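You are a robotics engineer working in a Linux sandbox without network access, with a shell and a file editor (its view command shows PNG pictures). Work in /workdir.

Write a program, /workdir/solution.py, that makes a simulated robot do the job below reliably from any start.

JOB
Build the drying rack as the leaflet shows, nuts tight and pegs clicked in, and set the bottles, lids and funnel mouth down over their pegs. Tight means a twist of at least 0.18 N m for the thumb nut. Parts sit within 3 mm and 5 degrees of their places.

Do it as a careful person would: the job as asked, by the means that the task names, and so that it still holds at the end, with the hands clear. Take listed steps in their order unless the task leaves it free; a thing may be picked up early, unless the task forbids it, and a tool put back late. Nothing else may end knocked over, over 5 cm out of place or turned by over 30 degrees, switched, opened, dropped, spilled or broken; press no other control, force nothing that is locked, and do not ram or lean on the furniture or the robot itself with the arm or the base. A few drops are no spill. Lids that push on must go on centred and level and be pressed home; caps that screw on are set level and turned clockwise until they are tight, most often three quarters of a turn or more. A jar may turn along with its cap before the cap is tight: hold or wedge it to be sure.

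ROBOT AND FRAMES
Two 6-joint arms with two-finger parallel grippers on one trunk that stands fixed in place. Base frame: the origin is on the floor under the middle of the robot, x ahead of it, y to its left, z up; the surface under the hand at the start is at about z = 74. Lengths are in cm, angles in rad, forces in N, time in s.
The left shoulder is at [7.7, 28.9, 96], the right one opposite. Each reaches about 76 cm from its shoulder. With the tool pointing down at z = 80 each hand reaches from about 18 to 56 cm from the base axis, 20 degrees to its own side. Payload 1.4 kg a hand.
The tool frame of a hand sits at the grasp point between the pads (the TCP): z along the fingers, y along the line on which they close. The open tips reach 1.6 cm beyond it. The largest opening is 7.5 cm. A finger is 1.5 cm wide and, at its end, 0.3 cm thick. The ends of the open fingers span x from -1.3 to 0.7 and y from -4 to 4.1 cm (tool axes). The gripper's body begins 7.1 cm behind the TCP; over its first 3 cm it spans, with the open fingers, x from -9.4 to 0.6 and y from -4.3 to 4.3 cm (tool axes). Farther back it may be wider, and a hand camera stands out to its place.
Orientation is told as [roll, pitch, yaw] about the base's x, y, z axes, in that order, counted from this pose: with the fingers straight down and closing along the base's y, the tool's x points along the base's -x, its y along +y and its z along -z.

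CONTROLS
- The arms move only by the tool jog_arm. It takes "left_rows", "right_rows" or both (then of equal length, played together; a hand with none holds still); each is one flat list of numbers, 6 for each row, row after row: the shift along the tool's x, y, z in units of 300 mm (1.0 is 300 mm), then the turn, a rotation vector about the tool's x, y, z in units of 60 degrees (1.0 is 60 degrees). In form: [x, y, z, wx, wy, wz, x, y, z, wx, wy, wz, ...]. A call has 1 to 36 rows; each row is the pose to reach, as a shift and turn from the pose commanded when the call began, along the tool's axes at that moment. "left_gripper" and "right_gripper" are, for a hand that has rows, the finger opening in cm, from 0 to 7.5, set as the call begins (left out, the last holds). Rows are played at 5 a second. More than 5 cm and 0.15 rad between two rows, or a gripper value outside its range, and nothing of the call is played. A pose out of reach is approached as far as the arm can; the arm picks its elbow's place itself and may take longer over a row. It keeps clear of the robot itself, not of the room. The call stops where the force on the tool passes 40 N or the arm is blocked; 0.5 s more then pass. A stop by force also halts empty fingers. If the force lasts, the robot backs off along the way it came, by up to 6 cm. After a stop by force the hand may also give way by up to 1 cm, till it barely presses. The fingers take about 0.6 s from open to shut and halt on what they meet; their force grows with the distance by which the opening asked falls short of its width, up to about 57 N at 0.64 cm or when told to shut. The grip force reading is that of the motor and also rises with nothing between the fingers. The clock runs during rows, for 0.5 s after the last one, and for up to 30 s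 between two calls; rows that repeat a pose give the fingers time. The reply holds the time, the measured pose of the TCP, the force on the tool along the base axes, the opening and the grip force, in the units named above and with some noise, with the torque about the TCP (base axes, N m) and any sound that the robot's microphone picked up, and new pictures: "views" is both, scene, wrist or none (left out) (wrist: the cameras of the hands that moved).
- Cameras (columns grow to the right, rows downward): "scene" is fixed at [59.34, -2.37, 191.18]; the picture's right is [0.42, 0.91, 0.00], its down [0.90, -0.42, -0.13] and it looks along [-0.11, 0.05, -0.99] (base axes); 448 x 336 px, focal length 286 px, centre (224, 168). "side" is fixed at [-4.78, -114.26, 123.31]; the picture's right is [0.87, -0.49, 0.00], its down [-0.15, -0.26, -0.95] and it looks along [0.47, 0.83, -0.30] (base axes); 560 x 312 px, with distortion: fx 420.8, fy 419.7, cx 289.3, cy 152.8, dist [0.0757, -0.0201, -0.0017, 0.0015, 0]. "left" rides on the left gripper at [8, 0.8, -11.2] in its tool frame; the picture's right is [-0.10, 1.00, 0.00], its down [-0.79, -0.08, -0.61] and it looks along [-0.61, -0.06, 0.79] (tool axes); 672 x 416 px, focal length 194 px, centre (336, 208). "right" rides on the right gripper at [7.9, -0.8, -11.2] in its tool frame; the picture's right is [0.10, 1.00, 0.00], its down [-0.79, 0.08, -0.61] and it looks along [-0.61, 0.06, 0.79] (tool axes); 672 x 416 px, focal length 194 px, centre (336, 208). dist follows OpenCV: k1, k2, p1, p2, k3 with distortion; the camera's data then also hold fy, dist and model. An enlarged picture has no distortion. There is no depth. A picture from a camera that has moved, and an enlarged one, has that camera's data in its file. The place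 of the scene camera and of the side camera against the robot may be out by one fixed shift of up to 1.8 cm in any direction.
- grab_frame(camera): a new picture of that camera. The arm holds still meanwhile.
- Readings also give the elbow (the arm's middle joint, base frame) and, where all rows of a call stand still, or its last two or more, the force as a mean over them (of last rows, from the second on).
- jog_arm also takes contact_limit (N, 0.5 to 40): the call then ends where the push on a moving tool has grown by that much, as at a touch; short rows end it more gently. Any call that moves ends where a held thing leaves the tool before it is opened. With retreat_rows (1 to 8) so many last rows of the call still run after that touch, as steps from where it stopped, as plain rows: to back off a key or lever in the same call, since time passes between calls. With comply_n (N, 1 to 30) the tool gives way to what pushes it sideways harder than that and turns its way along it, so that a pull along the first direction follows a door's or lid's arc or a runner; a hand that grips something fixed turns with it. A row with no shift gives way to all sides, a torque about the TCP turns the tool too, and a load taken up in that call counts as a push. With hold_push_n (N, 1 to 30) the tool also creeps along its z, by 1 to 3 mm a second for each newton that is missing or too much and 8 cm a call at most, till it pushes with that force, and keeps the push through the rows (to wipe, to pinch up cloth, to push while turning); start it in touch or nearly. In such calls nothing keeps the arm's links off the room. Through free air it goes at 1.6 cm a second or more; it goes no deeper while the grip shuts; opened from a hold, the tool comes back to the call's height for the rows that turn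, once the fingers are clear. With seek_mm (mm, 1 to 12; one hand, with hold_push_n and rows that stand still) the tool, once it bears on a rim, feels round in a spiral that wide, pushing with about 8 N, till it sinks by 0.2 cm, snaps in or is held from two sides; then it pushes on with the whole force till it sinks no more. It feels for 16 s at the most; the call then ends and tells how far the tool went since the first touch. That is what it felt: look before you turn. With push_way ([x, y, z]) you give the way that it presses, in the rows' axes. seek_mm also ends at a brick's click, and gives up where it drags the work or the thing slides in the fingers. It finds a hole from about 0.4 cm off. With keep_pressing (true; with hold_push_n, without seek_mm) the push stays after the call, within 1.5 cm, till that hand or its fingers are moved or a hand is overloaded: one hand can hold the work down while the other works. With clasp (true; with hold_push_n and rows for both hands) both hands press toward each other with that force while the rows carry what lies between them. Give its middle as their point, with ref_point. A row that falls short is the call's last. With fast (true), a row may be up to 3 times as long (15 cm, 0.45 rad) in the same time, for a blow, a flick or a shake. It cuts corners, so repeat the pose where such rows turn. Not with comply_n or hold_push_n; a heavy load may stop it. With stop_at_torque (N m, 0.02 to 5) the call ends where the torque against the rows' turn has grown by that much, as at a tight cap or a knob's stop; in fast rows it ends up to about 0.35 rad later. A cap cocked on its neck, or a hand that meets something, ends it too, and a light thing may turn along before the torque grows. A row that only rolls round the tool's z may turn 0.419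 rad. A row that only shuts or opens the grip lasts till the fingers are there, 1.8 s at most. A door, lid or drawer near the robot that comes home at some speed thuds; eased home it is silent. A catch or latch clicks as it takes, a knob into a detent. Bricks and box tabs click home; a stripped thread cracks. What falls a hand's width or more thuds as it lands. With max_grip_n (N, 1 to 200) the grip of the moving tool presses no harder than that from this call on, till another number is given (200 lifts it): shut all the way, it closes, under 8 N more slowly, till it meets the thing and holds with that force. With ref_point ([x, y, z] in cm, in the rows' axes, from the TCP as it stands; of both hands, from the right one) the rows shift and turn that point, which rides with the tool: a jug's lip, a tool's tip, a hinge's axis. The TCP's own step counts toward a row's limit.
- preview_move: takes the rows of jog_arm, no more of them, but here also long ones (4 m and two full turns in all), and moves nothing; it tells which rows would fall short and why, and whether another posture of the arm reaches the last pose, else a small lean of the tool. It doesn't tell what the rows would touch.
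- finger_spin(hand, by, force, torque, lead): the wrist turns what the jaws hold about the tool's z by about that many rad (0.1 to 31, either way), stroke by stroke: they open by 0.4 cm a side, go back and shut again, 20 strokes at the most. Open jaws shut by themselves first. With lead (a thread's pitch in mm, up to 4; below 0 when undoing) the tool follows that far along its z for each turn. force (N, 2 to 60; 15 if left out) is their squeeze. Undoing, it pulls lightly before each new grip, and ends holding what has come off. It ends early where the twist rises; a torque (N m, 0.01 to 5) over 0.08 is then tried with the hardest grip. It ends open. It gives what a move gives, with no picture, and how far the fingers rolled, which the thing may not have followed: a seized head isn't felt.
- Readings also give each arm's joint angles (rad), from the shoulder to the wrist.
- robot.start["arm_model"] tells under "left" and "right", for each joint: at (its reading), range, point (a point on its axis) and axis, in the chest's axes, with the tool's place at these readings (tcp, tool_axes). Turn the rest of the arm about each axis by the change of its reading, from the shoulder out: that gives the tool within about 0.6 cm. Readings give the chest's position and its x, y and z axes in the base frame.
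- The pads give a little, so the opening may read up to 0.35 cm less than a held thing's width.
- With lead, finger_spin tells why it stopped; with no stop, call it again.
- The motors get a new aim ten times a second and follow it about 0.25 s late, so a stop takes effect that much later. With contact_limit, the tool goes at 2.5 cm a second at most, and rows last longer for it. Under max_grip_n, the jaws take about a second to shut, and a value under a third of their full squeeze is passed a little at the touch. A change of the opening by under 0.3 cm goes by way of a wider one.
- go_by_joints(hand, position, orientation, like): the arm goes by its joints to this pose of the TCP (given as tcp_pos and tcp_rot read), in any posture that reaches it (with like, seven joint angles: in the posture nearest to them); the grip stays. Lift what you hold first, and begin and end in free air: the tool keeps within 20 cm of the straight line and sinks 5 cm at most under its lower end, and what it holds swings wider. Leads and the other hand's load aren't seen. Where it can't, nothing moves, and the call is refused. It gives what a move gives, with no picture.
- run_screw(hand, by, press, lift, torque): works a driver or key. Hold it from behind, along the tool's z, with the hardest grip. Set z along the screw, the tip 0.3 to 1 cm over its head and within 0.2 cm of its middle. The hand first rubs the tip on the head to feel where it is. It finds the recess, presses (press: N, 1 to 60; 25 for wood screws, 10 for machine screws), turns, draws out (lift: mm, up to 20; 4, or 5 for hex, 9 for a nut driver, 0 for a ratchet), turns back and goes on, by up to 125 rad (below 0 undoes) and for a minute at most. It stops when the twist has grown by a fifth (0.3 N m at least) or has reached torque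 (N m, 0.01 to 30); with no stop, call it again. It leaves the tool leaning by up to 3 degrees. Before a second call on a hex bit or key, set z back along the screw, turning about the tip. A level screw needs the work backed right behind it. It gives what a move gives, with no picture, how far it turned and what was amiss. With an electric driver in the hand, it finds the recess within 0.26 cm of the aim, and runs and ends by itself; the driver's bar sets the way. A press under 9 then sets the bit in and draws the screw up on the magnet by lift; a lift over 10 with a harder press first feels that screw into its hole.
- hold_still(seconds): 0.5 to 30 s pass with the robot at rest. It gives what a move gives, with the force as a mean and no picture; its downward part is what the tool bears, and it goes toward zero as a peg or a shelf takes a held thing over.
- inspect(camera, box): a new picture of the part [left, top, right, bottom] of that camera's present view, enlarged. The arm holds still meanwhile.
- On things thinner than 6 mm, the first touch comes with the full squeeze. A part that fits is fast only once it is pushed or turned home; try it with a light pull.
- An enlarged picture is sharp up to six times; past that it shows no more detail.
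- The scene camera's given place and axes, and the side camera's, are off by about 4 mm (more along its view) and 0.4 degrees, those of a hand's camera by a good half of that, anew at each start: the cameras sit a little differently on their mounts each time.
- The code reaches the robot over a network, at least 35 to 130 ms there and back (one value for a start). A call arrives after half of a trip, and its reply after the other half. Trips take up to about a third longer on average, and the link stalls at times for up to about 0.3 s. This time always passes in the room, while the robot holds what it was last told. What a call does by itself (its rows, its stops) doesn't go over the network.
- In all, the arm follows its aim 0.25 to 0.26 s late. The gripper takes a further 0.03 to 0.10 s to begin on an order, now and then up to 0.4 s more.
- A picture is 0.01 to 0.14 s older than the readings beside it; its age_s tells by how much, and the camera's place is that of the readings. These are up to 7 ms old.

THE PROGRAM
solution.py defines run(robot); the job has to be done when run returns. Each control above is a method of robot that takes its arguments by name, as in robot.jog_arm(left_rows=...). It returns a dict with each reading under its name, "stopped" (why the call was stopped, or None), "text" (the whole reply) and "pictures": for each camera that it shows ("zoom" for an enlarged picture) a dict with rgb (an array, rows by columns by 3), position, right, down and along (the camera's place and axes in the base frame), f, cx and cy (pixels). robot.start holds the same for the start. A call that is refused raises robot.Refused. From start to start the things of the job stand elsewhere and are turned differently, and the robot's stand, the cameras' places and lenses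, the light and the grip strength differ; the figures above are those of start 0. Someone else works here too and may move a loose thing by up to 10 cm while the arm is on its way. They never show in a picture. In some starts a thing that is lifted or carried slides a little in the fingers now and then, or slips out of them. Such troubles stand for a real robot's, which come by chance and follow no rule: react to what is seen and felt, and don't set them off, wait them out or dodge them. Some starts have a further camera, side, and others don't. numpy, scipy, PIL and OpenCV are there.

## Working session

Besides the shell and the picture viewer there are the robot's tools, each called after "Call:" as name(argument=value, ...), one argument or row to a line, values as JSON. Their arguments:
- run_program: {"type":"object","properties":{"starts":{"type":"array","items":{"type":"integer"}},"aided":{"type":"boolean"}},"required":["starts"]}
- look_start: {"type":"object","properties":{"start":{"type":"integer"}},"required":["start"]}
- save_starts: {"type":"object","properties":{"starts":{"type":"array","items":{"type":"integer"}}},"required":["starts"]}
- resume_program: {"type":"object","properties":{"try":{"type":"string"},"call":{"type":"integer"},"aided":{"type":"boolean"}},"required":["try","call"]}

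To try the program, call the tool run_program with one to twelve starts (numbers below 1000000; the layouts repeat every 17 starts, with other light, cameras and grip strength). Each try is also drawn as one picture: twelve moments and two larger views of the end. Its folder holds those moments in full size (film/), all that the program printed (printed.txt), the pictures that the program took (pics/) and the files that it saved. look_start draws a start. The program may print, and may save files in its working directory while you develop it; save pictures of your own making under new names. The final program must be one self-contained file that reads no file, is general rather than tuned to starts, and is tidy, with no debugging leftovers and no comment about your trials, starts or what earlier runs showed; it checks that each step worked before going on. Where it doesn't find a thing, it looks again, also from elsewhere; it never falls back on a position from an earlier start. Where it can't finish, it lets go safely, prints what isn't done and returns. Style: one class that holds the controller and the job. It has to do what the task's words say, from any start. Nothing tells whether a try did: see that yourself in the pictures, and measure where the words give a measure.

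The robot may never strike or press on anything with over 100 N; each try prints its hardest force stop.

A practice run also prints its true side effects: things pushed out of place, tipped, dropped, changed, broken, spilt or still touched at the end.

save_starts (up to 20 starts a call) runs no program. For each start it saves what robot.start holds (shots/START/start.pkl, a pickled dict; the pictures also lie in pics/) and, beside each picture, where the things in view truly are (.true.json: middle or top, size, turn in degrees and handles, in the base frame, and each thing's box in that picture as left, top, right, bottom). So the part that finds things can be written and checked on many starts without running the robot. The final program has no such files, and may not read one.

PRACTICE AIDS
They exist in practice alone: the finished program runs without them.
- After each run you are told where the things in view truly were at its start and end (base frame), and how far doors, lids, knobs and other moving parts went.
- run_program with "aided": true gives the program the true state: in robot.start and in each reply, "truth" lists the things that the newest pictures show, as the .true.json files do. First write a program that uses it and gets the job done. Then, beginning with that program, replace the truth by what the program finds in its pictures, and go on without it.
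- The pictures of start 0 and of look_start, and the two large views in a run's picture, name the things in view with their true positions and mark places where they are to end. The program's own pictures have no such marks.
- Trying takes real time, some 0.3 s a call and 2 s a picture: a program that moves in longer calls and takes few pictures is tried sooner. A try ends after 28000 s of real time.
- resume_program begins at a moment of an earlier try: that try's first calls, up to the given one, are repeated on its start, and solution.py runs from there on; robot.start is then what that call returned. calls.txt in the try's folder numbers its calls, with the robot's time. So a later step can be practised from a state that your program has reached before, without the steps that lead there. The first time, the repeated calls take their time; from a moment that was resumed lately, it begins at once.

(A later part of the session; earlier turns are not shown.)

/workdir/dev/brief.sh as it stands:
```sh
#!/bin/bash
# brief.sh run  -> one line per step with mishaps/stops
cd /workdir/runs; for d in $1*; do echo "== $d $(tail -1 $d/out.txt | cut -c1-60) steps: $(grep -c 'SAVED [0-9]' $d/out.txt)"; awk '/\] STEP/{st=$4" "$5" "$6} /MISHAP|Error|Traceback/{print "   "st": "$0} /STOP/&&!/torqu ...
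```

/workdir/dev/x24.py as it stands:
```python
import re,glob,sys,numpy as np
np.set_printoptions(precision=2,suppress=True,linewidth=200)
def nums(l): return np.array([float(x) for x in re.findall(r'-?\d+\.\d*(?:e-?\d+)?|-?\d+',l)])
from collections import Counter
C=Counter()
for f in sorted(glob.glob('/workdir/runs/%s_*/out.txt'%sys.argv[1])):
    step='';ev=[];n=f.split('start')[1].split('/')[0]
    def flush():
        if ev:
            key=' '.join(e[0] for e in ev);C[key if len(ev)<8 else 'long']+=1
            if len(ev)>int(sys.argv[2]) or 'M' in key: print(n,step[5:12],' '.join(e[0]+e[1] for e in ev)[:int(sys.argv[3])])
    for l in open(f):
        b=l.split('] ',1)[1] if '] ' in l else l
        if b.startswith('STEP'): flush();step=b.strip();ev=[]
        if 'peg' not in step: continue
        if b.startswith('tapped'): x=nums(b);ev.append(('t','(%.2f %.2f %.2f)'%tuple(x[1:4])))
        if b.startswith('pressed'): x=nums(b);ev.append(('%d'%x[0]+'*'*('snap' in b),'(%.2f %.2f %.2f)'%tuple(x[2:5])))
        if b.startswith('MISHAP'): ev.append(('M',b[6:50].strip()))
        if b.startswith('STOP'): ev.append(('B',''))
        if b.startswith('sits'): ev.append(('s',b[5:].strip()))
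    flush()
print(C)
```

Call:
run_program(
  starts=[61,62,63,64,65,66,67,68,69,70,71,72],
)

```text
start 61: the program ran to its end; ended at 2099 s after 1274 calls; force stops 0; side effects: none; picture: runs/051_start61/film.png
truly, at the start (base frame, cm): drip pan middle [53.6, 7.0, 76.0], turned -90.0 degrees; peg deck middle [50.2, 34.3, 76.2], turned 0.0 degrees; wide-mouth bottle middle [40.3, -18.1, 76.7], turned 90.0 degrees; deep lid middle [63.0, 48.0, 75.9], turned -141.0 degrees; wide-mouth bottle middle [40.3, -25.7, 76.7], turned 90.0 degrees; deep lid middle [34.8, 16.3, 75.3], turned 155.0 degrees; wide-mouth bottle middle [40.3, -33.3, 76.7], turned 90.0 degrees; deep lid middle [74.4, 30.1, 75.3], turned 119.0 degrees; small funnel middle [44.3, 55.3, 77.3], turned -136.0 degrees; thumb nut middle [66.6, -22.0, 75.4], turned -90.0 degrees; thumb nut middle [34.3, -42.7, 74.8], turned -104.0 degrees; long peg middle [62.7, -26.0, 75.4], turned 81.0 degrees; long peg middle [38.4, 3.9, 77.4], turned -149.0 degrees; long peg middle [30.3, -33.5, 77.4], turned 123.0 degrees; long peg middle [70.3, -16.4, 77.4], turned -178.0 degrees; short peg middle [60.2, -41.3, 75.6], turned 57.0 degrees
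truly, at the end (base frame, cm): drip pan middle [52.9, 6.8, 76.0], turned -91.0 degrees; peg deck middle [52.8, 6.9, 77.2], turned -91.0 degrees; wide-mouth bottle middle [56.1, 16.4, 81.2], turned 166.0 degrees; deep lid middle [49.1, 6.9, 78.1], turned 158.0 degrees; wide-mouth bottle middle [55.8, 10.0, 81.2], turned -116.0 degrees; deep lid middle [49.2, 13.9, 78.1], turned 175.0 degrees; wide-mouth bottle middle [55.8, 3.8, 81.2], turned -12.0 degrees; deep lid middle [48.9, 0.0, 78.1], turned 143.0 degrees; small funnel middle [55.8, -2.5, 80.1], turned 157.0 degrees; thumb nut middle [53.1, 21.0, 77.6], turned -76.0 degrees; thumb nut middle [52.7, -7.4, 77.6], turned -95.0 degrees; long peg middle [55.8, -2.5, 79.2], turned 167.0 degrees; long peg middle [56.1, 16.1, 79.1], turned -126.0 degrees; long peg middle [55.7, 3.5, 79.2], turned 165.0 degrees; long peg middle [56.0, 9.9, 79.2], turned -148.0 degrees; short peg middle [49.0, 6.9, 77.3], turned 111.0 degrees

start 62: the program ran to its end; ended at 2028 s after 1198 calls; force stops 0; side effects: none; picture: runs/051_start62/film.png
truly, at the start (base frame, cm): drip pan middle [38.6, -8.0, 76.0], turned -90.0 degrees; peg deck middle [36.1, 20.2, 76.2], turned 0.0 degrees; wide-mouth bottle middle [25.3, -33.1, 76.7], turned 90.0 degrees; deep lid middle [29.3, 42.3, 75.3], turned 164.0 degrees; wide-mouth bottle middle [25.3, -40.7, 76.7], turned 90.0 degrees; deep lid middle [37.5, 41.2, 75.3], turned -169.0 degrees; wide-mouth bottle middle [25.3, -48.3, 76.7], turned 90.0 degrees; deep lid middle [21.2, 30.2, 75.9], turned 74.0 degrees; small funnel middle [62.5, 22.1, 77.3], turned 129.0 degrees; thumb nut middle [52.3, -33.0, 75.4], turned 162.0 degrees; thumb nut middle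 [51.0, -43.0, 75.4], turned -63.0 degrees; long peg middle [22.0, -55.9, 77.4], turned 21.0 degrees; long peg middle [18.2, -16.3, 77.4], turned 6.0 degrees; long peg middle [27.1, -53.8, 77.4], turned 132.0 degrees; long peg middle [40.4, -56.6, 77.4], turned -141.0 degrees; short peg middle [26.1, -17.5, 75.6], turned -100.0 degrees
truly, at the end (base frame, cm): drip pan middle [38.3, -8.1, 76.0], turned -90.0 degrees; peg deck middle [38.3, -8.1, 77.2], turned -90.0 degrees; wide-mouth bottle middle [41.2, -4.9, 81.2], turned -103.0 degrees; deep lid middle [34.4, -8.2, 78.1], turned 111.0 degrees; wide-mouth bottle middle [41.4, -11.2, 81.2], turned 142.0 degrees; deep lid middle [34.4, -1.0, 78.1], turned 109.0 degrees; wide-mouth bottle middle [41.4, 1.1, 81.2], turned -128.0 degrees; deep lid middle [34.4, -15.1, 78.1], turned -102.0 degrees; small funnel middle [41.4, -17.4, 80.1], turned 84.0 degrees; thumb nut middle [38.3, 6.1, 77.6], turned -110.0 degrees; thumb nut middle [38.3, -22.3, 77.6], turned -107.0 degrees; long peg middle [41.4, -5.0, 79.1], turned 112.0 degrees; long peg middle [41.4, -11.2, 79.2], turned -170.0 degrees; long peg middle [41.3, -17.4, 79.1], turned -160.0 degrees; long peg middle [41.4, 1.2, 79.1], turned -66.0 degrees; short peg middle [34.4, -15.1, 77.3], turned -105.0 degrees

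start 63: the program ran to its end; ended at 1667 s after 939 calls; force stops 0; side effects: none; picture: runs/051_start63/film.png
truly, at the start (base frame, cm): drip pan middle [43.6, 2.0, 76.0], turned -90.0 degrees; peg deck middle [41.1, 30.2, 76.2], turned 0.0 degrees; wide-mouth bottle middle [30.3, -23.1, 76.7], turned 90.0 degrees; deep lid middle [39.5, 52.8, 75.3], turned -106.0 degrees; wide-mouth bottle middle [30.3, -30.7, 76.7], turned 90.0 degrees; deep lid middle [23.0, 7.5, 75.3], turned 132.0 degrees; wide-mouth bottle middle [30.3, -38.3, 76.7], turned 90.0 degrees; deep lid middle [27.8, 52.3, 75.3], turned 141.0 degrees; small funnel middle [49.6, 52.1, 77.3], turned -15.0 degrees; thumb nut middle [29.7, -45.6, 74.8], turned -50.0 degrees; thumb nut middle [56.6, -47.5, 74.8], turned -117.0 degrees; long peg middle [60.0, -25.2, 77.4], turned 129.0 degrees; long peg middle [64.5, -40.6, 77.4], turned 156.0 degrees; long peg middle [43.1, -40.2, 76.4], turned 16.0 degrees; long peg middle [58.5, -32.8, 78.3], turned 99.0 degrees; short peg middle [57.0, -17.0, 75.6], turned -9.0 degrees
truly, at the end (base frame, cm): drip pan middle [43.2, 1.8, 76.0], turned -89.0 degrees; peg deck middle [43.1, 1.9, 77.2], turned -89.0 degrees; wide-mouth bottle middle [46.1, 11.3, 81.2], turned -99.0 degrees; deep lid middle [39.3, 8.9, 78.1], turned -145.0 degrees; wide-mouth bottle middle [46.1, 5.0, 81.2], turned -72.0 degrees; deep lid middle [39.3, -5.0, 78.1], turned 63.0 degrees; wide-mouth bottle middle [46.1, -1.2, 81.2], turned -62.0 degrees; deep lid middle [39.4, 1.8, 78.1], turned 69.0 degrees; small funnel middle [46.3, -7.4, 80.1], turned -85.0 degrees; thumb nut middle [43.4, -12.4, 77.6], turned 98.0 degrees; thumb nut middle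 [43.0, 16.0, 77.6], turned -56.0 degrees; long peg middle [46.1, 11.3, 79.2], turned 175.0 degrees; long peg middle [46.2, -1.2, 79.2], turned -155.0 degrees; long peg middle [46.3, -7.4, 79.1], turned -24.0 degrees; long peg middle [46.1, 5.0, 79.1], turned 146.0 degrees; short peg middle [39.4, -5.2, 77.4], turned 11.0 degrees

start 64: the program ran to its end; ended at 1909 s after 1096 calls; force stops 0; side effects: none; picture: runs/051_start64/film.png
truly, at the start (base frame, cm): drip pan middle [43.6, -3.0, 76.0], turned -90.0 degrees; peg deck middle [41.2, 24.7, 76.2], turned -2.0 degrees; wide-mouth bottle middle [30.3, -28.1, 76.7], turned 90.0 degrees; deep lid middle [43.0, 35.7, 75.9], turned -16.0 degrees; wide-mouth bottle middle [30.3, -35.7, 76.7], turned 90.0 degrees; deep lid middle [61.4, 49.0, 75.3], turned -71.0 degrees; wide-mouth bottle middle [30.3, -43.3, 76.7], turned 90.0 degrees; deep lid middle [29.5, 6.0, 75.3], turned 129.0 degrees; small funnel middle [55.1, 36.2, 77.9], turned -95.0 degrees; thumb nut middle [51.6, -45.8, 75.4], turned 138.0 degrees; thumb nut middle [56.6, -17.0, 74.8], turned -91.0 degrees; long peg middle [57.6, -33.4, 78.0], turned 42.0 degrees; long peg middle [22.1, -12.4, 77.4], turned -97.0 degrees; long peg middle [20.3, -38.3, 77.4], turned 174.0 degrees; long peg middle [40.2, -52.8, 77.4], turned -103.0 degrees; short peg middle [51.0, -35.0, 76.2], turned -97.0 degrees
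truly, at the end (base frame, cm): drip pan middle [43.3, -3.1, 76.0], turned -90.0 degrees; peg deck middle [43.2, -3.0, 77.2], turned -90.0 degrees; wide-mouth bottle middle [46.4, 6.3, 81.2], turned -165.0 degrees; deep lid middle [39.4, -9.9, 78.1], turned -74.0 degrees; wide-mouth bottle middle [46.3, 0.2, 81.2], turned -79.0 degrees; deep lid middle [39.4, -3.0, 78.1], turned -104.0 degrees; wide-mouth bottle middle [46.3, -6.2, 81.2], turned -57.0 degrees; deep lid middle [39.4, 4.0, 78.1], turned 103.0 degrees; small funnel middle [46.3, -12.3, 80.1], turned -150.0 degrees; thumb nut middle [43.3, -17.3, 77.6], turned 88.0 degrees; thumb nut middle [43.3, 11.1, 77.6], turned -80.0 degrees; long peg middle [46.3, 0.1, 79.1], turned 78.0 degrees; long peg middle [46.3, -12.3, 79.1], turned -107.0 degrees; long peg middle [46.4, 6.3, 79.1], turned -28.0 degrees; short peg middle [39.4, 4.0, 77.3], turned -45.0 degrees; short peg middle [39.4, -3.0, 77.4], turned 131.0 degrees

start 65: the program ran to its end; ended at 1827 s after 1016 calls; force stops 0; side effects: none; picture: runs/051_start65/film.png
truly, at the start (base frame, cm): drip pan middle [43.6, -3.0, 76.0], turned -90.0 degrees; peg deck middle [41.1, 25.2, 76.2], turned 0.0 degrees; wide-mouth bottle middle [30.3, -28.1, 76.7], turned 90.0 degrees; deep lid middle [41.0, 44.9, 75.3], turned -144.0 degrees; wide-mouth bottle middle [30.3, -35.7, 76.7], turned 90.0 degrees; deep lid middle [30.7, 47.3, 75.3], turned 39.0 degrees; wide-mouth bottle middle [30.3, -43.3, 76.7], turned 90.0 degrees; deep lid middle [27.7, 38.3, 75.9], turned 9.0 degrees; small funnel middle [69.6, 24.0, 77.3], turned -79.0 degrees; thumb nut middle [60.6, -44.9, 74.8], turned -41.0 degrees; thumb nut middle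 [37.9, -56.0, 74.8], turned 160.0 degrees; long peg middle [24.7, -1.7, 77.4], turned 177.0 degrees; long peg middle [57.4, -10.9, 77.4], turned -166.0 degrees; long peg middle [42.4, -48.9, 77.4], turned -177.0 degrees; long peg middle [61.8, -36.2, 77.4], turned 36.0 degrees; short peg middle [26.1, -22.1, 75.6], turned 155.0 degrees
truly, at the end (base frame, cm): drip pan middle [43.2, -3.1, 76.0], turned -89.0 degrees; peg deck middle [43.1, -3.0, 77.2], turned -89.0 degrees; wide-mouth bottle middle [46.0, 6.4, 81.2], turned -132.0 degrees; deep lid middle [39.5, -10.2, 78.1], turned 97.0 degrees; wide-mouth bottle middle [46.2, 0.1, 81.2], turned 43.0 degrees; deep lid middle [39.2, 4.0, 78.1], turned -49.0 degrees; wide-mouth bottle middle [46.1, -6.1, 81.2], turned -71.0 degrees; deep lid middle [39.4, -3.1, 78.1], turned -58.0 degrees; small funnel middle [46.4, -12.4, 80.1], turned -116.0 degrees; thumb nut middle [43.1, 11.1, 77.6], turned 12.0 degrees; thumb nut middle [43.4, -17.3, 77.6], turned -92.0 degrees; long peg middle [46.1, 6.3, 79.1], turned -153.0 degrees; long peg middle [46.3, -12.3, 79.1], turned -161.0 degrees; long peg middle [46.3, -6.1, 79.1], turned 72.0 degrees; short peg middle [39.3, 3.9, 77.3], turned 180.0 degrees; short peg middle [39.4, -10.1, 77.4], turned -74.0 degrees

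start 66: the program ran to its end; ended at 2057 s after 1174 calls; force stops 0; side effects: none; picture: runs/051_start66/film.png
truly, at the start (base frame, cm): drip pan middle [43.6, 7.0, 76.0], turned -90.0 degrees; peg deck middle [41.1, 35.2, 76.2], turned 0.0 degrees; wide-mouth bottle middle [30.3, -18.1, 76.7], turned 90.0 degrees; deep lid middle [63.1, 36.0, 75.3], turned -7.0 degrees; wide-mouth bottle middle [30.3, -25.7, 76.7], turned 90.0 degrees; deep lid middle [23.3, 20.0, 75.3], turned -132.0 degrees; wide-mouth bottle middle [30.3, -33.3, 76.7], turned 90.0 degrees; deep lid middle [36.5, 57.9, 75.3], turned -44.0 degrees; small funnel middle [72.3, 38.9, 77.3], turned 99.0 degrees; thumb nut middle [30.9, 4.5, 74.8], turned 106.0 degrees; thumb nut middle [72.4, -23.6, 74.8], turned 157.0 degrees; long peg middle [21.4, -34.0, 77.4], turned 176.0 degrees; long peg middle [49.8, -24.2, 78.0], turned -45.0 degrees; long peg middle [23.1, -10.9, 77.4], turned 97.0 degrees; long peg middle [20.3, -20.0, 77.4], turned -47.0 degrees; short peg middle [21.3, -25.9, 75.6], turned 91.0 degrees
truly, at the end (base frame, cm): drip pan middle [43.3, 6.7, 76.0], turned -90.0 degrees; peg deck middle [43.2, 6.8, 77.2], turned -90.0 degrees; wide-mouth bottle middle [46.2, 16.2, 81.2], turned -94.0 degrees; deep lid middle [39.4, 13.9, 78.1], turned -22.0 degrees; wide-mouth bottle middle [46.2, 10.0, 81.2], turned -103.0 degrees; deep lid middle [39.4, -0.1, 78.1], turned 156.0 degrees; wide-mouth bottle middle [46.2, 3.8, 81.2], turned -88.0 degrees; deep lid middle [39.4, 6.8, 78.1], turned -92.0 degrees; small funnel middle [46.3, -2.5, 80.1], turned 55.0 degrees; thumb nut middle [43.3, -7.5, 77.6], turned 73.0 degrees; thumb nut middle [43.3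, 20.9, 77.6], turned -177.0 degrees; long peg middle [46.3, 3.7, 79.2], turned 6.0 degrees; long peg middle [46.3, 9.9, 79.1], turned -7.0 degrees; long peg middle [46.3, 16.1, 79.1], turned 129.0 degrees; long peg middle [46.3, -2.5, 79.1], turned 70.0 degrees; short peg middle [39.4, 6.8, 77.3], turned -130.0 degrees

start 67: the program ran to its end; ended at 1967 s after 1239 calls; force stops 0; side effects: none; picture: runs/051_start67/film.png
truly, at the start (base frame, cm): drip pan middle [43.6, 7.0, 76.0], turned -90.0 degrees; peg deck middle [41.1, 35.2, 76.2], turned 0.0 degrees; wide-mouth bottle middle [30.3, -18.1, 76.7], turned 90.0 degrees; deep lid middle [43.9, 57.9, 75.3], turned -67.0 degrees; wide-mouth bottle middle [30.3, -25.7, 76.7], turned 90.0 degrees; deep lid middle [20.5, 40.5, 75.3], turned -134.0 degrees; wide-mouth bottle middle [30.3, -33.3, 76.7], turned 90.0 degrees; deep lid middle [30.7, 45.9, 75.9], turned 178.0 degrees; small funnel middle [63.5, 53.3, 77.3], turned 155.0 degrees; thumb nut middle [59.6, -31.3, 75.0], turned -159.0 degrees; thumb nut middle [54.5, -42.9, 74.8], turned -137.0 degrees; long peg middle [23.6, 3.6, 77.4], turned 170.0 degrees; long peg middle [59.0, 14.0, 77.4], turned 179.0 degrees; long peg middle [55.6, -8.8, 77.4], turned -46.0 degrees; long peg middle [44.7, -42.4, 77.4], turned -173.0 degrees; short peg middle [33.8, -41.8, 75.6], turned 111.0 degrees
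truly, at the end (base frame, cm): drip pan middle [43.0, 6.6, 76.0], turned -90.0 degrees; peg deck middle [42.9, 6.6, 77.2], turned -90.0 degrees; wide-mouth bottle middle [46.0, 16.0, 81.2], turned -120.0 degrees; deep lid middle [39.1, 13.6, 78.1], turned -115.0 degrees; wide-mouth bottle middle [45.8, 9.7, 81.2], turned -93.0 degrees; deep lid middle [39.0, -0.5, 78.1], turned 171.0 degrees; wide-mouth bottle middle [45.9, 3.6, 81.2], turned -104.0 degrees; deep lid middle [39.1, 6.5, 78.1], turned 123.0 degrees; small funnel middle [46.0, -2.7, 80.1], turned 94.0 degrees; thumb nut middle [42.9, 20.8, 77.6], turned -146.0 degrees; thumb nut middle [43.1, -7.6, 77.6], turned -120.0 degrees; long peg middle [46.0, 16.0, 79.2], turned -152.0 degrees; long peg middle [46.0, 9.7, 79.1], turned 168.0 degrees; long peg middle [46.1, -2.7, 79.1], turned -36.0 degrees; long peg middle [46.1, 3.5, 79.1], turned -114.0 degrees; short peg middle [39.1, 13.6, 77.4], turned -172.0 degrees

start 68: the program ran to its end; ended at 2244 s after 1339 calls; force stops 0; side effects: none; picture: runs/051_start68/film.png
truly, at the start (base frame, cm): drip pan middle [53.6, 7.0, 76.0], turned -90.0 degrees; peg deck middle [51.1, 35.2, 76.2], turned 0.0 degrees; wide-mouth bottle middle [40.3, -18.1, 76.7], turned 90.0 degrees; deep lid middle [41.7, 45.6, 75.9], turned -12.0 degrees; wide-mouth bottle middle [40.3, -25.7, 76.7], turned 90.0 degrees; deep lid middle [47.2, 56.4, 75.3], turned 109.0 degrees; wide-mouth bottle middle [40.3, -33.3, 76.7], turned 90.0 degrees; deep lid middle [63.2, 45.0, 75.9], turned 2.0 degrees; small funnel middle [64.9, 57.2, 77.3], turned 70.0 degrees; thumb nut middle [65.9, 13.3, 74.8], turned -26.0 degrees; thumb nut middle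 [70.0, -29.5, 74.8], turned -70.0 degrees; long peg middle [74.1, -37.1, 77.4], turned 161.0 degrees; long peg middle [49.2, -42.4, 77.4], turned 78.0 degrees; long peg middle [35.2, -12.8, 77.4], turned 12.0 degrees; long peg middle [64.1, -41.5, 77.4], turned -141.0 degrees; short peg middle [34.5, 6.1, 75.6], turned 90.0 degrees
truly, at the end (base frame, cm): drip pan middle [53.1, 7.1, 76.0], turned -90.0 degrees; peg deck middle [53.0, 7.2, 77.2], turned -90.0 degrees; wide-mouth bottle middle [56.1, 16.5, 81.2], turned 175.0 degrees; deep lid middle [49.3, 14.2, 78.1], turned -40.0 degrees; wide-mouth bottle middle [56.0, 10.2, 81.2], turned -98.0 degrees; deep lid middle [49.3, 0.1, 78.1], turned 27.0 degrees; wide-mouth bottle middle [56.0, 4.0, 81.2], turned -2.0 degrees; deep lid middle [49.2, 7.2, 78.1], turned -25.0 degrees; small funnel middle [56.2, -2.1, 80.1], turned 13.0 degrees; thumb nut middle [53.1, 21.3, 77.6], turned -64.0 degrees; thumb nut middle [53.1, -7.1, 77.6], turned -26.0 degrees; long peg middle [56.1, -2.1, 79.1], turned -162.0 degrees; long peg middle [56.1, 10.2, 79.2], turned 134.0 degrees; long peg middle [56.2, 16.4, 79.1], turned 56.0 degrees; long peg middle [56.1, 4.0, 79.1], turned -97.0 degrees; short peg middle [49.2, 14.2, 77.4], turned 110.0 degrees

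start 69: the program ran to its end; ended at 2404 s after 1482 calls; force stops 0; side effects: none; picture: runs/051_start69/film.png
truly, at the start (base frame, cm): drip pan middle [48.6, -3.0, 76.0], turned -90.0 degrees; peg deck middle [46.4, 23.6, 76.2], turned 0.0 degrees; wide-mouth bottle middle [35.3, -28.1, 76.7], turned 90.0 degrees; deep lid middle [26.0, 40.3, 75.3], turned 65.0 degrees; wide-mouth bottle middle [35.3, -35.7, 76.7], turned 90.0 degrees; deep lid middle [52.8, 47.3, 75.3], turned 161.0 degrees; wide-mouth bottle middle [35.3, -43.3, 76.7], turned 90.0 degrees; deep lid middle [33.3, 46.3, 75.3], turned -154.0 degrees; small funnel middle [60.2, 46.5, 77.3], turned 169.0 degrees; thumb nut middle [27.6, -39.8, 75.0], turned -176.0 degrees; thumb nut middle [73.8, -45.6, 74.8], turned 146.0 degrees; long peg middle [59.5, -53.0, 77.4], turned -17.0 degrees; long peg middle [48.1, -50.3, 74.9], turned -10.0 degrees; long peg middle [64.8, -34.3, 77.4], turned -117.0 degrees; long peg middle [52.8, -52.8, 77.4], turned 126.0 degrees; short peg middle [71.8, -37.8, 75.6], turned 32.0 degrees
truly, at the end (base frame, cm): drip pan middle [48.3, -3.0, 76.0], turned -89.0 degrees; peg deck middle [48.2, -2.9, 77.2], turned -89.0 degrees; wide-mouth bottle middle [51.2, 0.3, 81.2], turned -123.0 degrees; deep lid middle [44.4, -10.0, 78.1], turned 140.0 degrees; wide-mouth bottle middle [51.4, -6.1, 81.2], turned -8.0 degrees; deep lid middle [44.4, -2.9, 78.1], turned 130.0 degrees; wide-mouth bottle middle [51.1, 6.6, 81.2], turned -132.0 degrees; deep lid middle [44.3, 4.0, 78.1], turned 170.0 degrees; small funnel middle [51.4, -12.2, 80.1], turned 110.0 degrees; thumb nut middle [48.5, -17.2, 77.6], turned -114.0 degrees; thumb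 nut middle [48.0, 11.2, 77.6], turned 150.0 degrees; long peg middle [51.4, -5.9, 79.1], turned 34.0 degrees; long peg middle [51.5, -12.1, 79.1], turned 101.0 degrees; long peg middle [51.1, 6.5, 79.1], turned -73.0 degrees; long peg middle [51.2, 0.3, 79.1], turned -175.0 degrees; short peg middle [44.5, -10.0, 77.3], turned 66.0 degrees

start 70: the program ran to its end; ended at 1972 s after 1180 calls; force stops 0; side effects: none; picture: runs/051_start70/film.png
truly, at the start (base frame, cm): drip pan middle [48.6, 7.0, 76.0], turned -90.0 degrees; peg deck middle [46.1, 35.2, 76.2], turned 0.0 degrees; wide-mouth bottle middle [35.3, -18.1, 76.7], turned 90.0 degrees; deep lid middle [58.4, 57.6, 75.3], turned -89.0 degrees; wide-mouth bottle middle [35.3, -25.7, 76.7], turned 90.0 degrees; deep lid middle [59.5, 48.5, 75.9], turned 57.0 degrees; wide-mouth bottle middle [35.3, -33.3, 76.7], turned 90.0 degrees; deep lid middle [39.6, 55.8, 75.3], turned 13.0 degrees; small funnel middle [51.6, 48.6, 77.9], turned -35.0 degrees; thumb nut middle [56.0, -31.8, 75.4], turned -6.0 degrees; thumb nut middle [47.9, -42.7, 74.8], turned 56.0 degrees; long peg middle [27.4, -0.9, 77.4], turned 0.0 degrees; long peg middle [33.8, -1.4, 77.4], turned 90.0 degrees; long peg middle [42.0, -42.6, 77.4], turned -65.0 degrees; long peg middle [40.5, -29.3, 75.4], turned -120.0 degrees; short peg middle [25.3, -23.3, 75.6], turned -51.0 degrees
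truly, at the end (base frame, cm): drip pan middle [48.6, 7.1, 76.0], turned -88.0 degrees; peg deck middle [48.6, 7.2, 77.2], turned -88.0 degrees; wide-mouth bottle middle [51.3, 16.6, 81.2], turned 173.0 degrees; deep lid middle [44.5, 14.0, 78.1], turned -122.0 degrees; wide-mouth bottle middle [51.6, 10.4, 81.2], turned -69.0 degrees; deep lid middle [44.9, 0.2, 78.1], turned -14.0 degrees; wide-mouth bottle middle [51.7, 4.1, 81.2], turned 0.0 degrees; deep lid middle [44.8, 7.0, 78.1], turned -40.0 degrees; small funnel middle [52.1, -2.1, 80.1], turned -93.0 degrees; thumb nut middle [48.2, 21.3, 77.6], turned -42.0 degrees; thumb nut middle [49.0, -7.1, 77.6], turned -33.0 degrees; long peg middle [51.3, 16.6, 79.2], turned 39.0 degrees; long peg middle [51.6, 10.4, 79.1], turned 120.0 degrees; long peg middle [51.8, 4.2, 79.1], turned -6.0 degrees; long peg middle [52.0, -2.0, 79.1], turned 139.0 degrees; short peg middle [44.8, 7.1, 77.3], turned 4.0 degrees

start 71: the program ran to its end; ended at 1910 s after 1108 calls; force stops 0; side effects: none; picture: runs/051_start71/film.png
truly, at the start (base frame, cm): drip pan middle [53.6, 12.0, 76.0], turned -90.0 degrees; peg deck middle [51.1, 40.2, 76.2], turned 0.0 degrees; wide-mouth bottle middle [38.9, -11.7, 76.7], turned 90.0 degrees; deep lid middle [44.4, 51.1, 75.9], turned 93.0 degrees; wide-mouth bottle middle [38.9, -19.3, 76.7], turned 90.0 degrees; deep lid middle [63.7, 61.3, 75.3], turned 82.0 degrees; wide-mouth bottle middle [38.9, -26.9, 76.7], turned 90.0 degrees; deep lid middle [31.0, 36.6, 75.3], turned -42.0 degrees; small funnel middle [65.0, 51.6, 77.9], turned -84.0 degrees; thumb nut middle [60.0, -18.6, 75.4], turned 95.0 degrees; thumb nut middle [69.5, -21.1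, 74.8], turned 139.0 degrees; long peg middle [33.7, 5.1, 77.4], turned 41.0 degrees; long peg middle [56.4, -35.1, 77.4], turned -80.0 degrees; long peg middle [68.2, -2.4, 77.4], turned 91.0 degrees; long peg middle [39.7, -1.3, 77.4], turned 177.0 degrees; short peg middle [38.0, 3.7, 75.6], turned -7.0 degrees
truly, at the end (base frame, cm): drip pan middle [53.0, 11.9, 76.0], turned -91.0 degrees; peg deck middle [52.9, 12.0, 77.2], turned -91.0 degrees; wide-mouth bottle middle [56.2, 21.3, 81.2], turned 174.0 degrees; deep lid middle [49.2, 19.1, 78.1], turned 93.0 degrees; wide-mouth bottle middle [56.1, 15.1, 81.2], turned -62.0 degrees; deep lid middle [49.3, 12.1, 78.1], turned 47.0 degrees; wide-mouth bottle middle [55.9, 8.7, 81.2], turned -126.0 degrees; deep lid middle [49.0, 5.0, 78.1], turned -85.0 degrees; small funnel middle [55.9, 2.6, 80.1], turned -134.0 degrees; thumb nut middle [52.7, -2.3, 77.6], turned 86.0 degrees; thumb nut middle [53.3, 26.1, 77.6], turned 97.0 degrees; long peg middle [56.1, 15.1, 79.1], turned 64.0 degrees; long peg middle [55.8, 8.7, 79.3], turned -35.0 degrees; long peg middle [55.9, 2.7, 79.2], turned 104.0 degrees; long peg middle [56.2, 21.3, 79.1], turned -150.0 degrees; short peg middle [49.3, 19.1, 77.3], turned 18.0 degrees

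start 72: the program ran to its end; ended at 1876 s after 1010 calls; force stops 0; side effects: none; picture: runs/051_start72/film.png
truly, at the start (base frame, cm): drip pan middle [38.6, -3.0, 76.0], turned -90.0 degrees; peg deck middle [35.7, 24.9, 76.2], turned 0.0 degrees; wide-mouth bottle middle [25.3, -28.1, 76.7], turned 90.0 degrees; deep lid middle [34.3, 47.6, 75.3], turned 104.0 degrees; wide-mouth bottle middle [25.3, -35.7, 76.7], turned 90.0 degrees; deep lid middle [26.1, 46.9, 75.3], turned -113.0 degrees; wide-mouth bottle middle [25.3, -43.3, 76.7], turned 90.0 degrees; deep lid middle [44.8, 47.4, 75.3], turned 45.0 degrees; small funnel middle [23.2, 36.9, 77.9], turned 151.0 degrees; thumb nut middle [27.3, -19.7, 74.8], turned 1.0 degrees; thumb nut middle [54.6, -46.3, 75.0], turned 88.0 degrees; long peg middle [48.0, -32.6, 78.0], turned 106.0 degrees; long peg middle [52.1, -9.3, 77.4], turned 109.0 degrees; long peg middle [18.5, -19.0, 77.4], turned 137.0 degrees; long peg middle [48.8, -26.0, 75.4], turned -84.0 degrees; short peg middle [28.1, -1.2, 75.6], turned 103.0 degrees
truly, at the end (base frame, cm): drip pan middle [38.4, -2.9, 76.0], turned -89.0 degrees; peg deck middle [38.4, -2.9, 77.2], turned -89.0 degrees; wide-mouth bottle middle [41.3, 0.1, 81.2], turned -60.0 degrees; deep lid middle [34.5, 4.2, 78.1], turned 105.0 degrees; wide-mouth bottle middle [41.3, 6.7, 81.2], turned -136.0 degrees; deep lid middle [34.7, -10.0, 78.1], turned 137.0 degrees; wide-mouth bottle middle [41.5, -5.9, 81.2], turned -74.0 degrees; deep lid middle [34.7, -2.9, 78.1], turned 17.0 degrees; small funnel middle [41.5, -12.1, 80.1], turned 4.0 degrees; thumb nut middle [38.6, -17.1, 77.6], turned 12.0 degrees; thumb nut middle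 [38.3, 11.3, 77.6], turned 121.0 degrees; long peg middle [41.4, 0.3, 79.1], turned 150.0 degrees; long peg middle [41.3, 6.5, 79.2], turned 130.0 degrees; long peg middle [41.6, -12.1, 79.2], turned 151.0 degrees; short peg middle [34.5, 4.1, 77.4], turned 114.0 degrees; short peg middle [34.6, -2.9, 77.3], turned 139.0 degrees
```

```bash
cd /workdir && dev/brief.sh 051 150 8
```

```text
== 051_start61 [2099s #1274] END steps: 17
   5 long peg: [1080s #594] STOP stopped in row 3 (left hand): the arm was blocked; the commanded pose is now the measured one | ['stops so far: 1', '
   5 long peg: [1082s #595] STOP stopped in row 5 (left hand): the arm was blocked; the commanded pose is now the measured one | ['stops so far: 2', '
   7 short peg: [1225s #676] MISHAP the hand is kept off the short peg
   16 lid : [1894s #1103] MISHAP the rack is not where it was
== 051_start62 [2028s #1198] END steps: 17
   6 long peg: [1008s #541] MISHAP no long peg is within reach
   13 bottle : [1593s #883] STOP stopped in row 16 (left hand): the held thing left the tool; the commanded pose is now the measured one | ['stopped i
   13 bottle : [1593s #883] MISHAP stopped in row 16 (left hand): the held thing left the tool; the commanded pose is now the measured one
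== 051_start63 [1667s #939] END steps: 17
== 051_start64 [1909s #1096] END steps: 17
== 051_start65 [1827s #1016] END steps: 17
== 051_start66 [2057s #1174] END steps: 17
   8 short peg: [1163s #633] MISHAP the short peg is not where it was
== 051_start67 [1967s #1239] END steps: 17
   2 nut : [487s #275] MISHAP the nut is not where it was
   13 bottle : [1538s #922] MISHAP the rack is not where it was
== 051_start68 [2244s #1339] END steps: 17
   9 short peg: [1229s #656] MISHAP the short peg is not where it was
   9 short peg: [1330s #730] MISHAP the short peg is not where it was
   9 short peg: [1437s #802] MISHAP no short peg is within reach
   9 short peg: [1581s #895] MISHAP the short peg is not where it was
   9 short peg: [1799s #1026] STOP stopped in row 3 (right hand): the arm was blocked; the commanded pose is now the measured one | ['stops so far: 1'
   9 short peg: [1801s #1027] STOP stopped in row 5 (right hand): the arm was blocked; the commanded pose is now the measured one | ['stops so far: 2'
   9 short peg: [1803s #1028] STOP stopped in row 5 (right hand): the arm was blocked; the commanded pose is now the measured one | ['stops so far: 3'
   9 short peg: [1805s #1029] STOP stopped in row 5 (right hand): the arm was blocked; the commanded pose is now the measured one | ['stops so far: 4'
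== 051_start69 [2404s #1482] END steps: 17
   0 deck : [111s #75] MISHAP the deck is not where it was
   0 deck : [304s #206] MISHAP the deck did not find its studs
   5 long peg: [1267s #733] MISHAP the hand is kept off the long peg
   6 long peg: [1433s #843] MISHAP no long peg is within reach
== 051_start70 [1972s #1180] END steps: 17
   6 long peg: [1133s #604] STOP stopped in row 3 (right hand): the arm was blocked; the commanded pose is now the measured one | ['stops so far: 1', 
   9 short peg: [1287s #697] MISHAP the hand is kept off the short peg
   12 bottle : [1560s #882] MISHAP the hand is kept off the bottle
== 051_start71 [1910s #1108] END steps: 17
== 051_start72 [1876s #1010] END steps: 17
```

```bash
cd /workdir && ls runs/051_start61 | head -40; python3 dev/x24.py 051 4 260 | tail -30
```

```text
calls.txt
dbg
film
film.png
out.txt
pics
printed.txt
solution.py
state_0.pkl
state_1.pkl
state_10.pkl
state_11.pkl
state_12.pkl
state_13.pkl
state_14.pkl
state_15.pkl
state_16.pkl
state_2.pkl
state_3.pkl
state_4.pkl
state_5.pkl
state_6.pkl
state_7.pkl
state_8.pkl
state_9.pkl
state_stock2.pkl
state_stock3.pkl
state_stock4.pkl
state_survey.pkl
stock2.pkl
stock3.pkl
stock4.pkl
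survey.pkl
69 5 long  Mthe hand is kept off the long peg
69 5 long  t(-0.16 0.00 0.70) 7(-0.03 0.08 0.52) 10(0.05 0.11 0.40) 13*(0.06 0.11 -0.07) 15*(0.23 0.13 -0.05)
69 6 long  Mno long peg is within reach
69 6 long  t(-0.27 -0.11 0.58) 7(-0.06 -0.03 0.51) 10(0.05 -0.02 0.44) 13(0.02 0.02 0.28) 15(0.09 0.05 0.34) 15(-0.21 0.02 0.11) 15(0.09 0.16 0.34) 19(-0.13 0.01 0.08) 24(-0.23 -0.02 -0.30) slong peg [-0.01 -0.1 0.41] [ 1.36 -1.07] 7(0.13 0.02 0.09) 10(0.14 0.07 0.04) 13
69 7 short t(-0.12 0.01 0.43) 7(-0.08 0.06 0.33) 10(-0.04 0.10 0.10) 13*(-0.04 0.09 -0.17) 15*(-0.00 0.13 -0.19)
69 8 short t(-0.17 -0.03 0.46) 7(-0.08 0.01 0.41) 10(-0.09 0.06 0.32) 13(-0.05 -0.01 0.20) 15*(-0.05 -0.05 -0.22) 15*(-0.03 -0.04 -0.23)
69 9 short t(-0.01 -0.05 0.53) 7(0.00 -0.05 0.49) 10(0.01 -0.02 0.37) 13(-0.02 -0.03 0.11) 15*(-0.02 -0.03 -0.12) 15*(-0.01 -0.01 -0.13)
70 3 long  t(-0.19 -0.01 0.91) 7(-0.19 -0.05 0.93) 10(-0.19 -0.05 0.90) 13(-0.16 -0.06 0.87) t(-0.08 -0.08 0.67) 7(-0.02 -0.07 0.42) 10(-0.02 -0.07 0.24) 13*(-0.06 -0.05 -0.19) 15*(-0.03 -0.10 -0.24)
70 4 long  t(-0.21 -0.08 0.53) 7(-0.10 -0.02 0.38) 10(-0.10 -0.02 0.27) 13(-0.30 0.01 -0.32) 15*(-0.07 -0.08 -0.75) 15*(-0.04 -0.07 -0.77)
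70 5 long  t(-0.10 0.00 0.62) 7(0.02 0.07 0.55) 10(0.01 0.08 0.41) 13*(0.07 0.06 0.09) 15*(0.12 0.06 0.10)
70 6 long  t(-0.22 -0.12 0.73) 7(-0.05 0.03 0.66) 10(0.06 0.05 0.52) 13(0.02 0.06 0.17) B 15*(-0.03 0.03 -0.41) 15*(0.12 0.01 -0.20)
70 7 short t(-0.11 0.06 0.77) 7(-0.09 0.06 0.53) 10(-0.10 0.06 0.39) 13(-0.09 0.05 0.24) 15*(-0.09 0.03 -0.13) 15*(-0.08 0.03 -0.17)
70 8 short t(-0.18 -0.01 0.69) 7(-0.12 -0.04 0.53) 10(-0.07 -0.08 0.44) 13*(-0.06 -0.07 -0.01) 15*(0.02 -0.11 -0.06)
70 9 short Mthe hand is kept off the short peg
70 9 short t(-0.01 -0.09 0.74) 7(0.09 0.01 0.65) 10(0.09 0.00 0.55) 13*(0.12 -0.03 0.04) 15*(0.21 0.05 0.13)
71 3 long  t(-0.08 0.07 0.65) 7(-0.01 0.09 0.61) 10(-0.02 0.05 0.46) 13*(-0.03 0.07 0.02) 15*(0.01 0.06 -0.00)
71 4 long  t(-0.04 0.23 0.61) 7(0.02 0.11 0.53) 10(0.04 0.06 0.42) 13*(0.02 0.06 -0.05) 15*(0.10 0.03 -0.04)
71 5 long  t(-0.13 0.15 0.58) 7(0.01 0.19 0.62) 10(0.04 0.18 0.48) 13(0.07 0.17 0.39) 15*(0.09 0.19 0.04) 15*(0.08 0.18 0.01)
71 6 long  t(-0.23 -0.12 0.60) 7(-0.06 -0.01 0.63) 10(-0.04 0.02 0.54) 13(0.08 0.17 0.38) 15*(0.15 0.20 -0.11) 15*(0.25 0.23 -0.17)
71 7 short t(-0.18 0.02 0.72) 7(-0.14 0.04 0.56) 10(-0.15 0.05 0.45) 13*(-0.14 0.05 -0.02) 15*(-0.14 0.05 -0.04)
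71 8 short t(-0.08 -0.17 0.66) 7(0.05 -0.08 0.69) 10(0.08 -0.05 0.57) 13(0.07 0.00 0.45) 15*(0.10 -0.01 0.09) 15*(0.15 0.04 0.14)
71 9 short t(-0.07 -0.11 0.73) 7(0.00 -0.04 0.52) 10(0.06 0.01 0.46) 13*(0.08 0.02 0.02) 15*(0.12 0.05 0.01)
72 3 long  t(-0.10 0.01 0.65) 7(-0.07 0.04 0.45) 10(-0.07 0.03 0.15) 13*(-0.09 0.06 -0.16) 15*(-0.07 0.07 -0.17)
72 4 long  t(-0.10 -0.02 0.73) 7(-0.09 0.01 0.47) 10(-0.08 -0.02 0.33) 13(-0.09 -0.03 0.23) 15*(-0.06 -0.04 -0.15) 15*(-0.06 -0.01 -0.15)
72 5 long  t(-0.16 -0.09 0.85) 7(-0.16 -0.02 0.85) 10(-0.14 -0.01 0.81) 13(-0.18 0.06 0.79) t(0.08 -0.11 0.66) 7(0.07 -0.07 0.44) 10(0.09 -0.07 0.31) 13(0.08 -0.05 0.14) 15*(0.02 0.07 -0.17) 15*(-0.00 0.11 -0.18)
72 6 long  t(0.07 -0.14 0.76) 7(0.02 -0.12 0.64) 10(-0.00 -0.14 0.49) 13(-0.00 -0.06 0.38) 15(-0.05 0.02 0.28) 15*(-0.01 0.02 -0.10) 15*(-0.04 0.05 -0.10)
72 7 short t(-0.01 0.11 0.71) 7(-0.03 0.14 0.62) 10(-0.07 0.13 0.44) 13(-0.12 0.12 0.34) 15*(-0.10 0.10 -0.13) 15*(-0.09 0.09 -0.16)
72 8 short t(0.11 -0.07 0.71) 7(0.11 -0.07 0.54) 10(0.11 -0.07 0.43) 13(0.07 -0.04 0.31) 15*(0.03 -0.05 -0.09) 15*(0.00 -0.02 -0.09)
72 9 short t(-0.25 0.06 0.75) 7(-0.11 0.11 0.62) 10(-0.11 0.08 0.48) 13(-0.10 0.08 0.39) 15(-0.20 0.04 0.11) 15(-0.46 -0.13 -0.12) 15*(0.02 0.19 -0.04) 19*(-0.07 0.16 -0.10)
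Counter({'t 7 10 13* 15*': 46, 't 7 10 13 15* 15*': 23, 'long': 11, 'M': 10, 't 7 10 13 15 15* 15*': 2, 't 7 10* 13*': 1, 't 7 10 13 B 15* 15*': 1})
```

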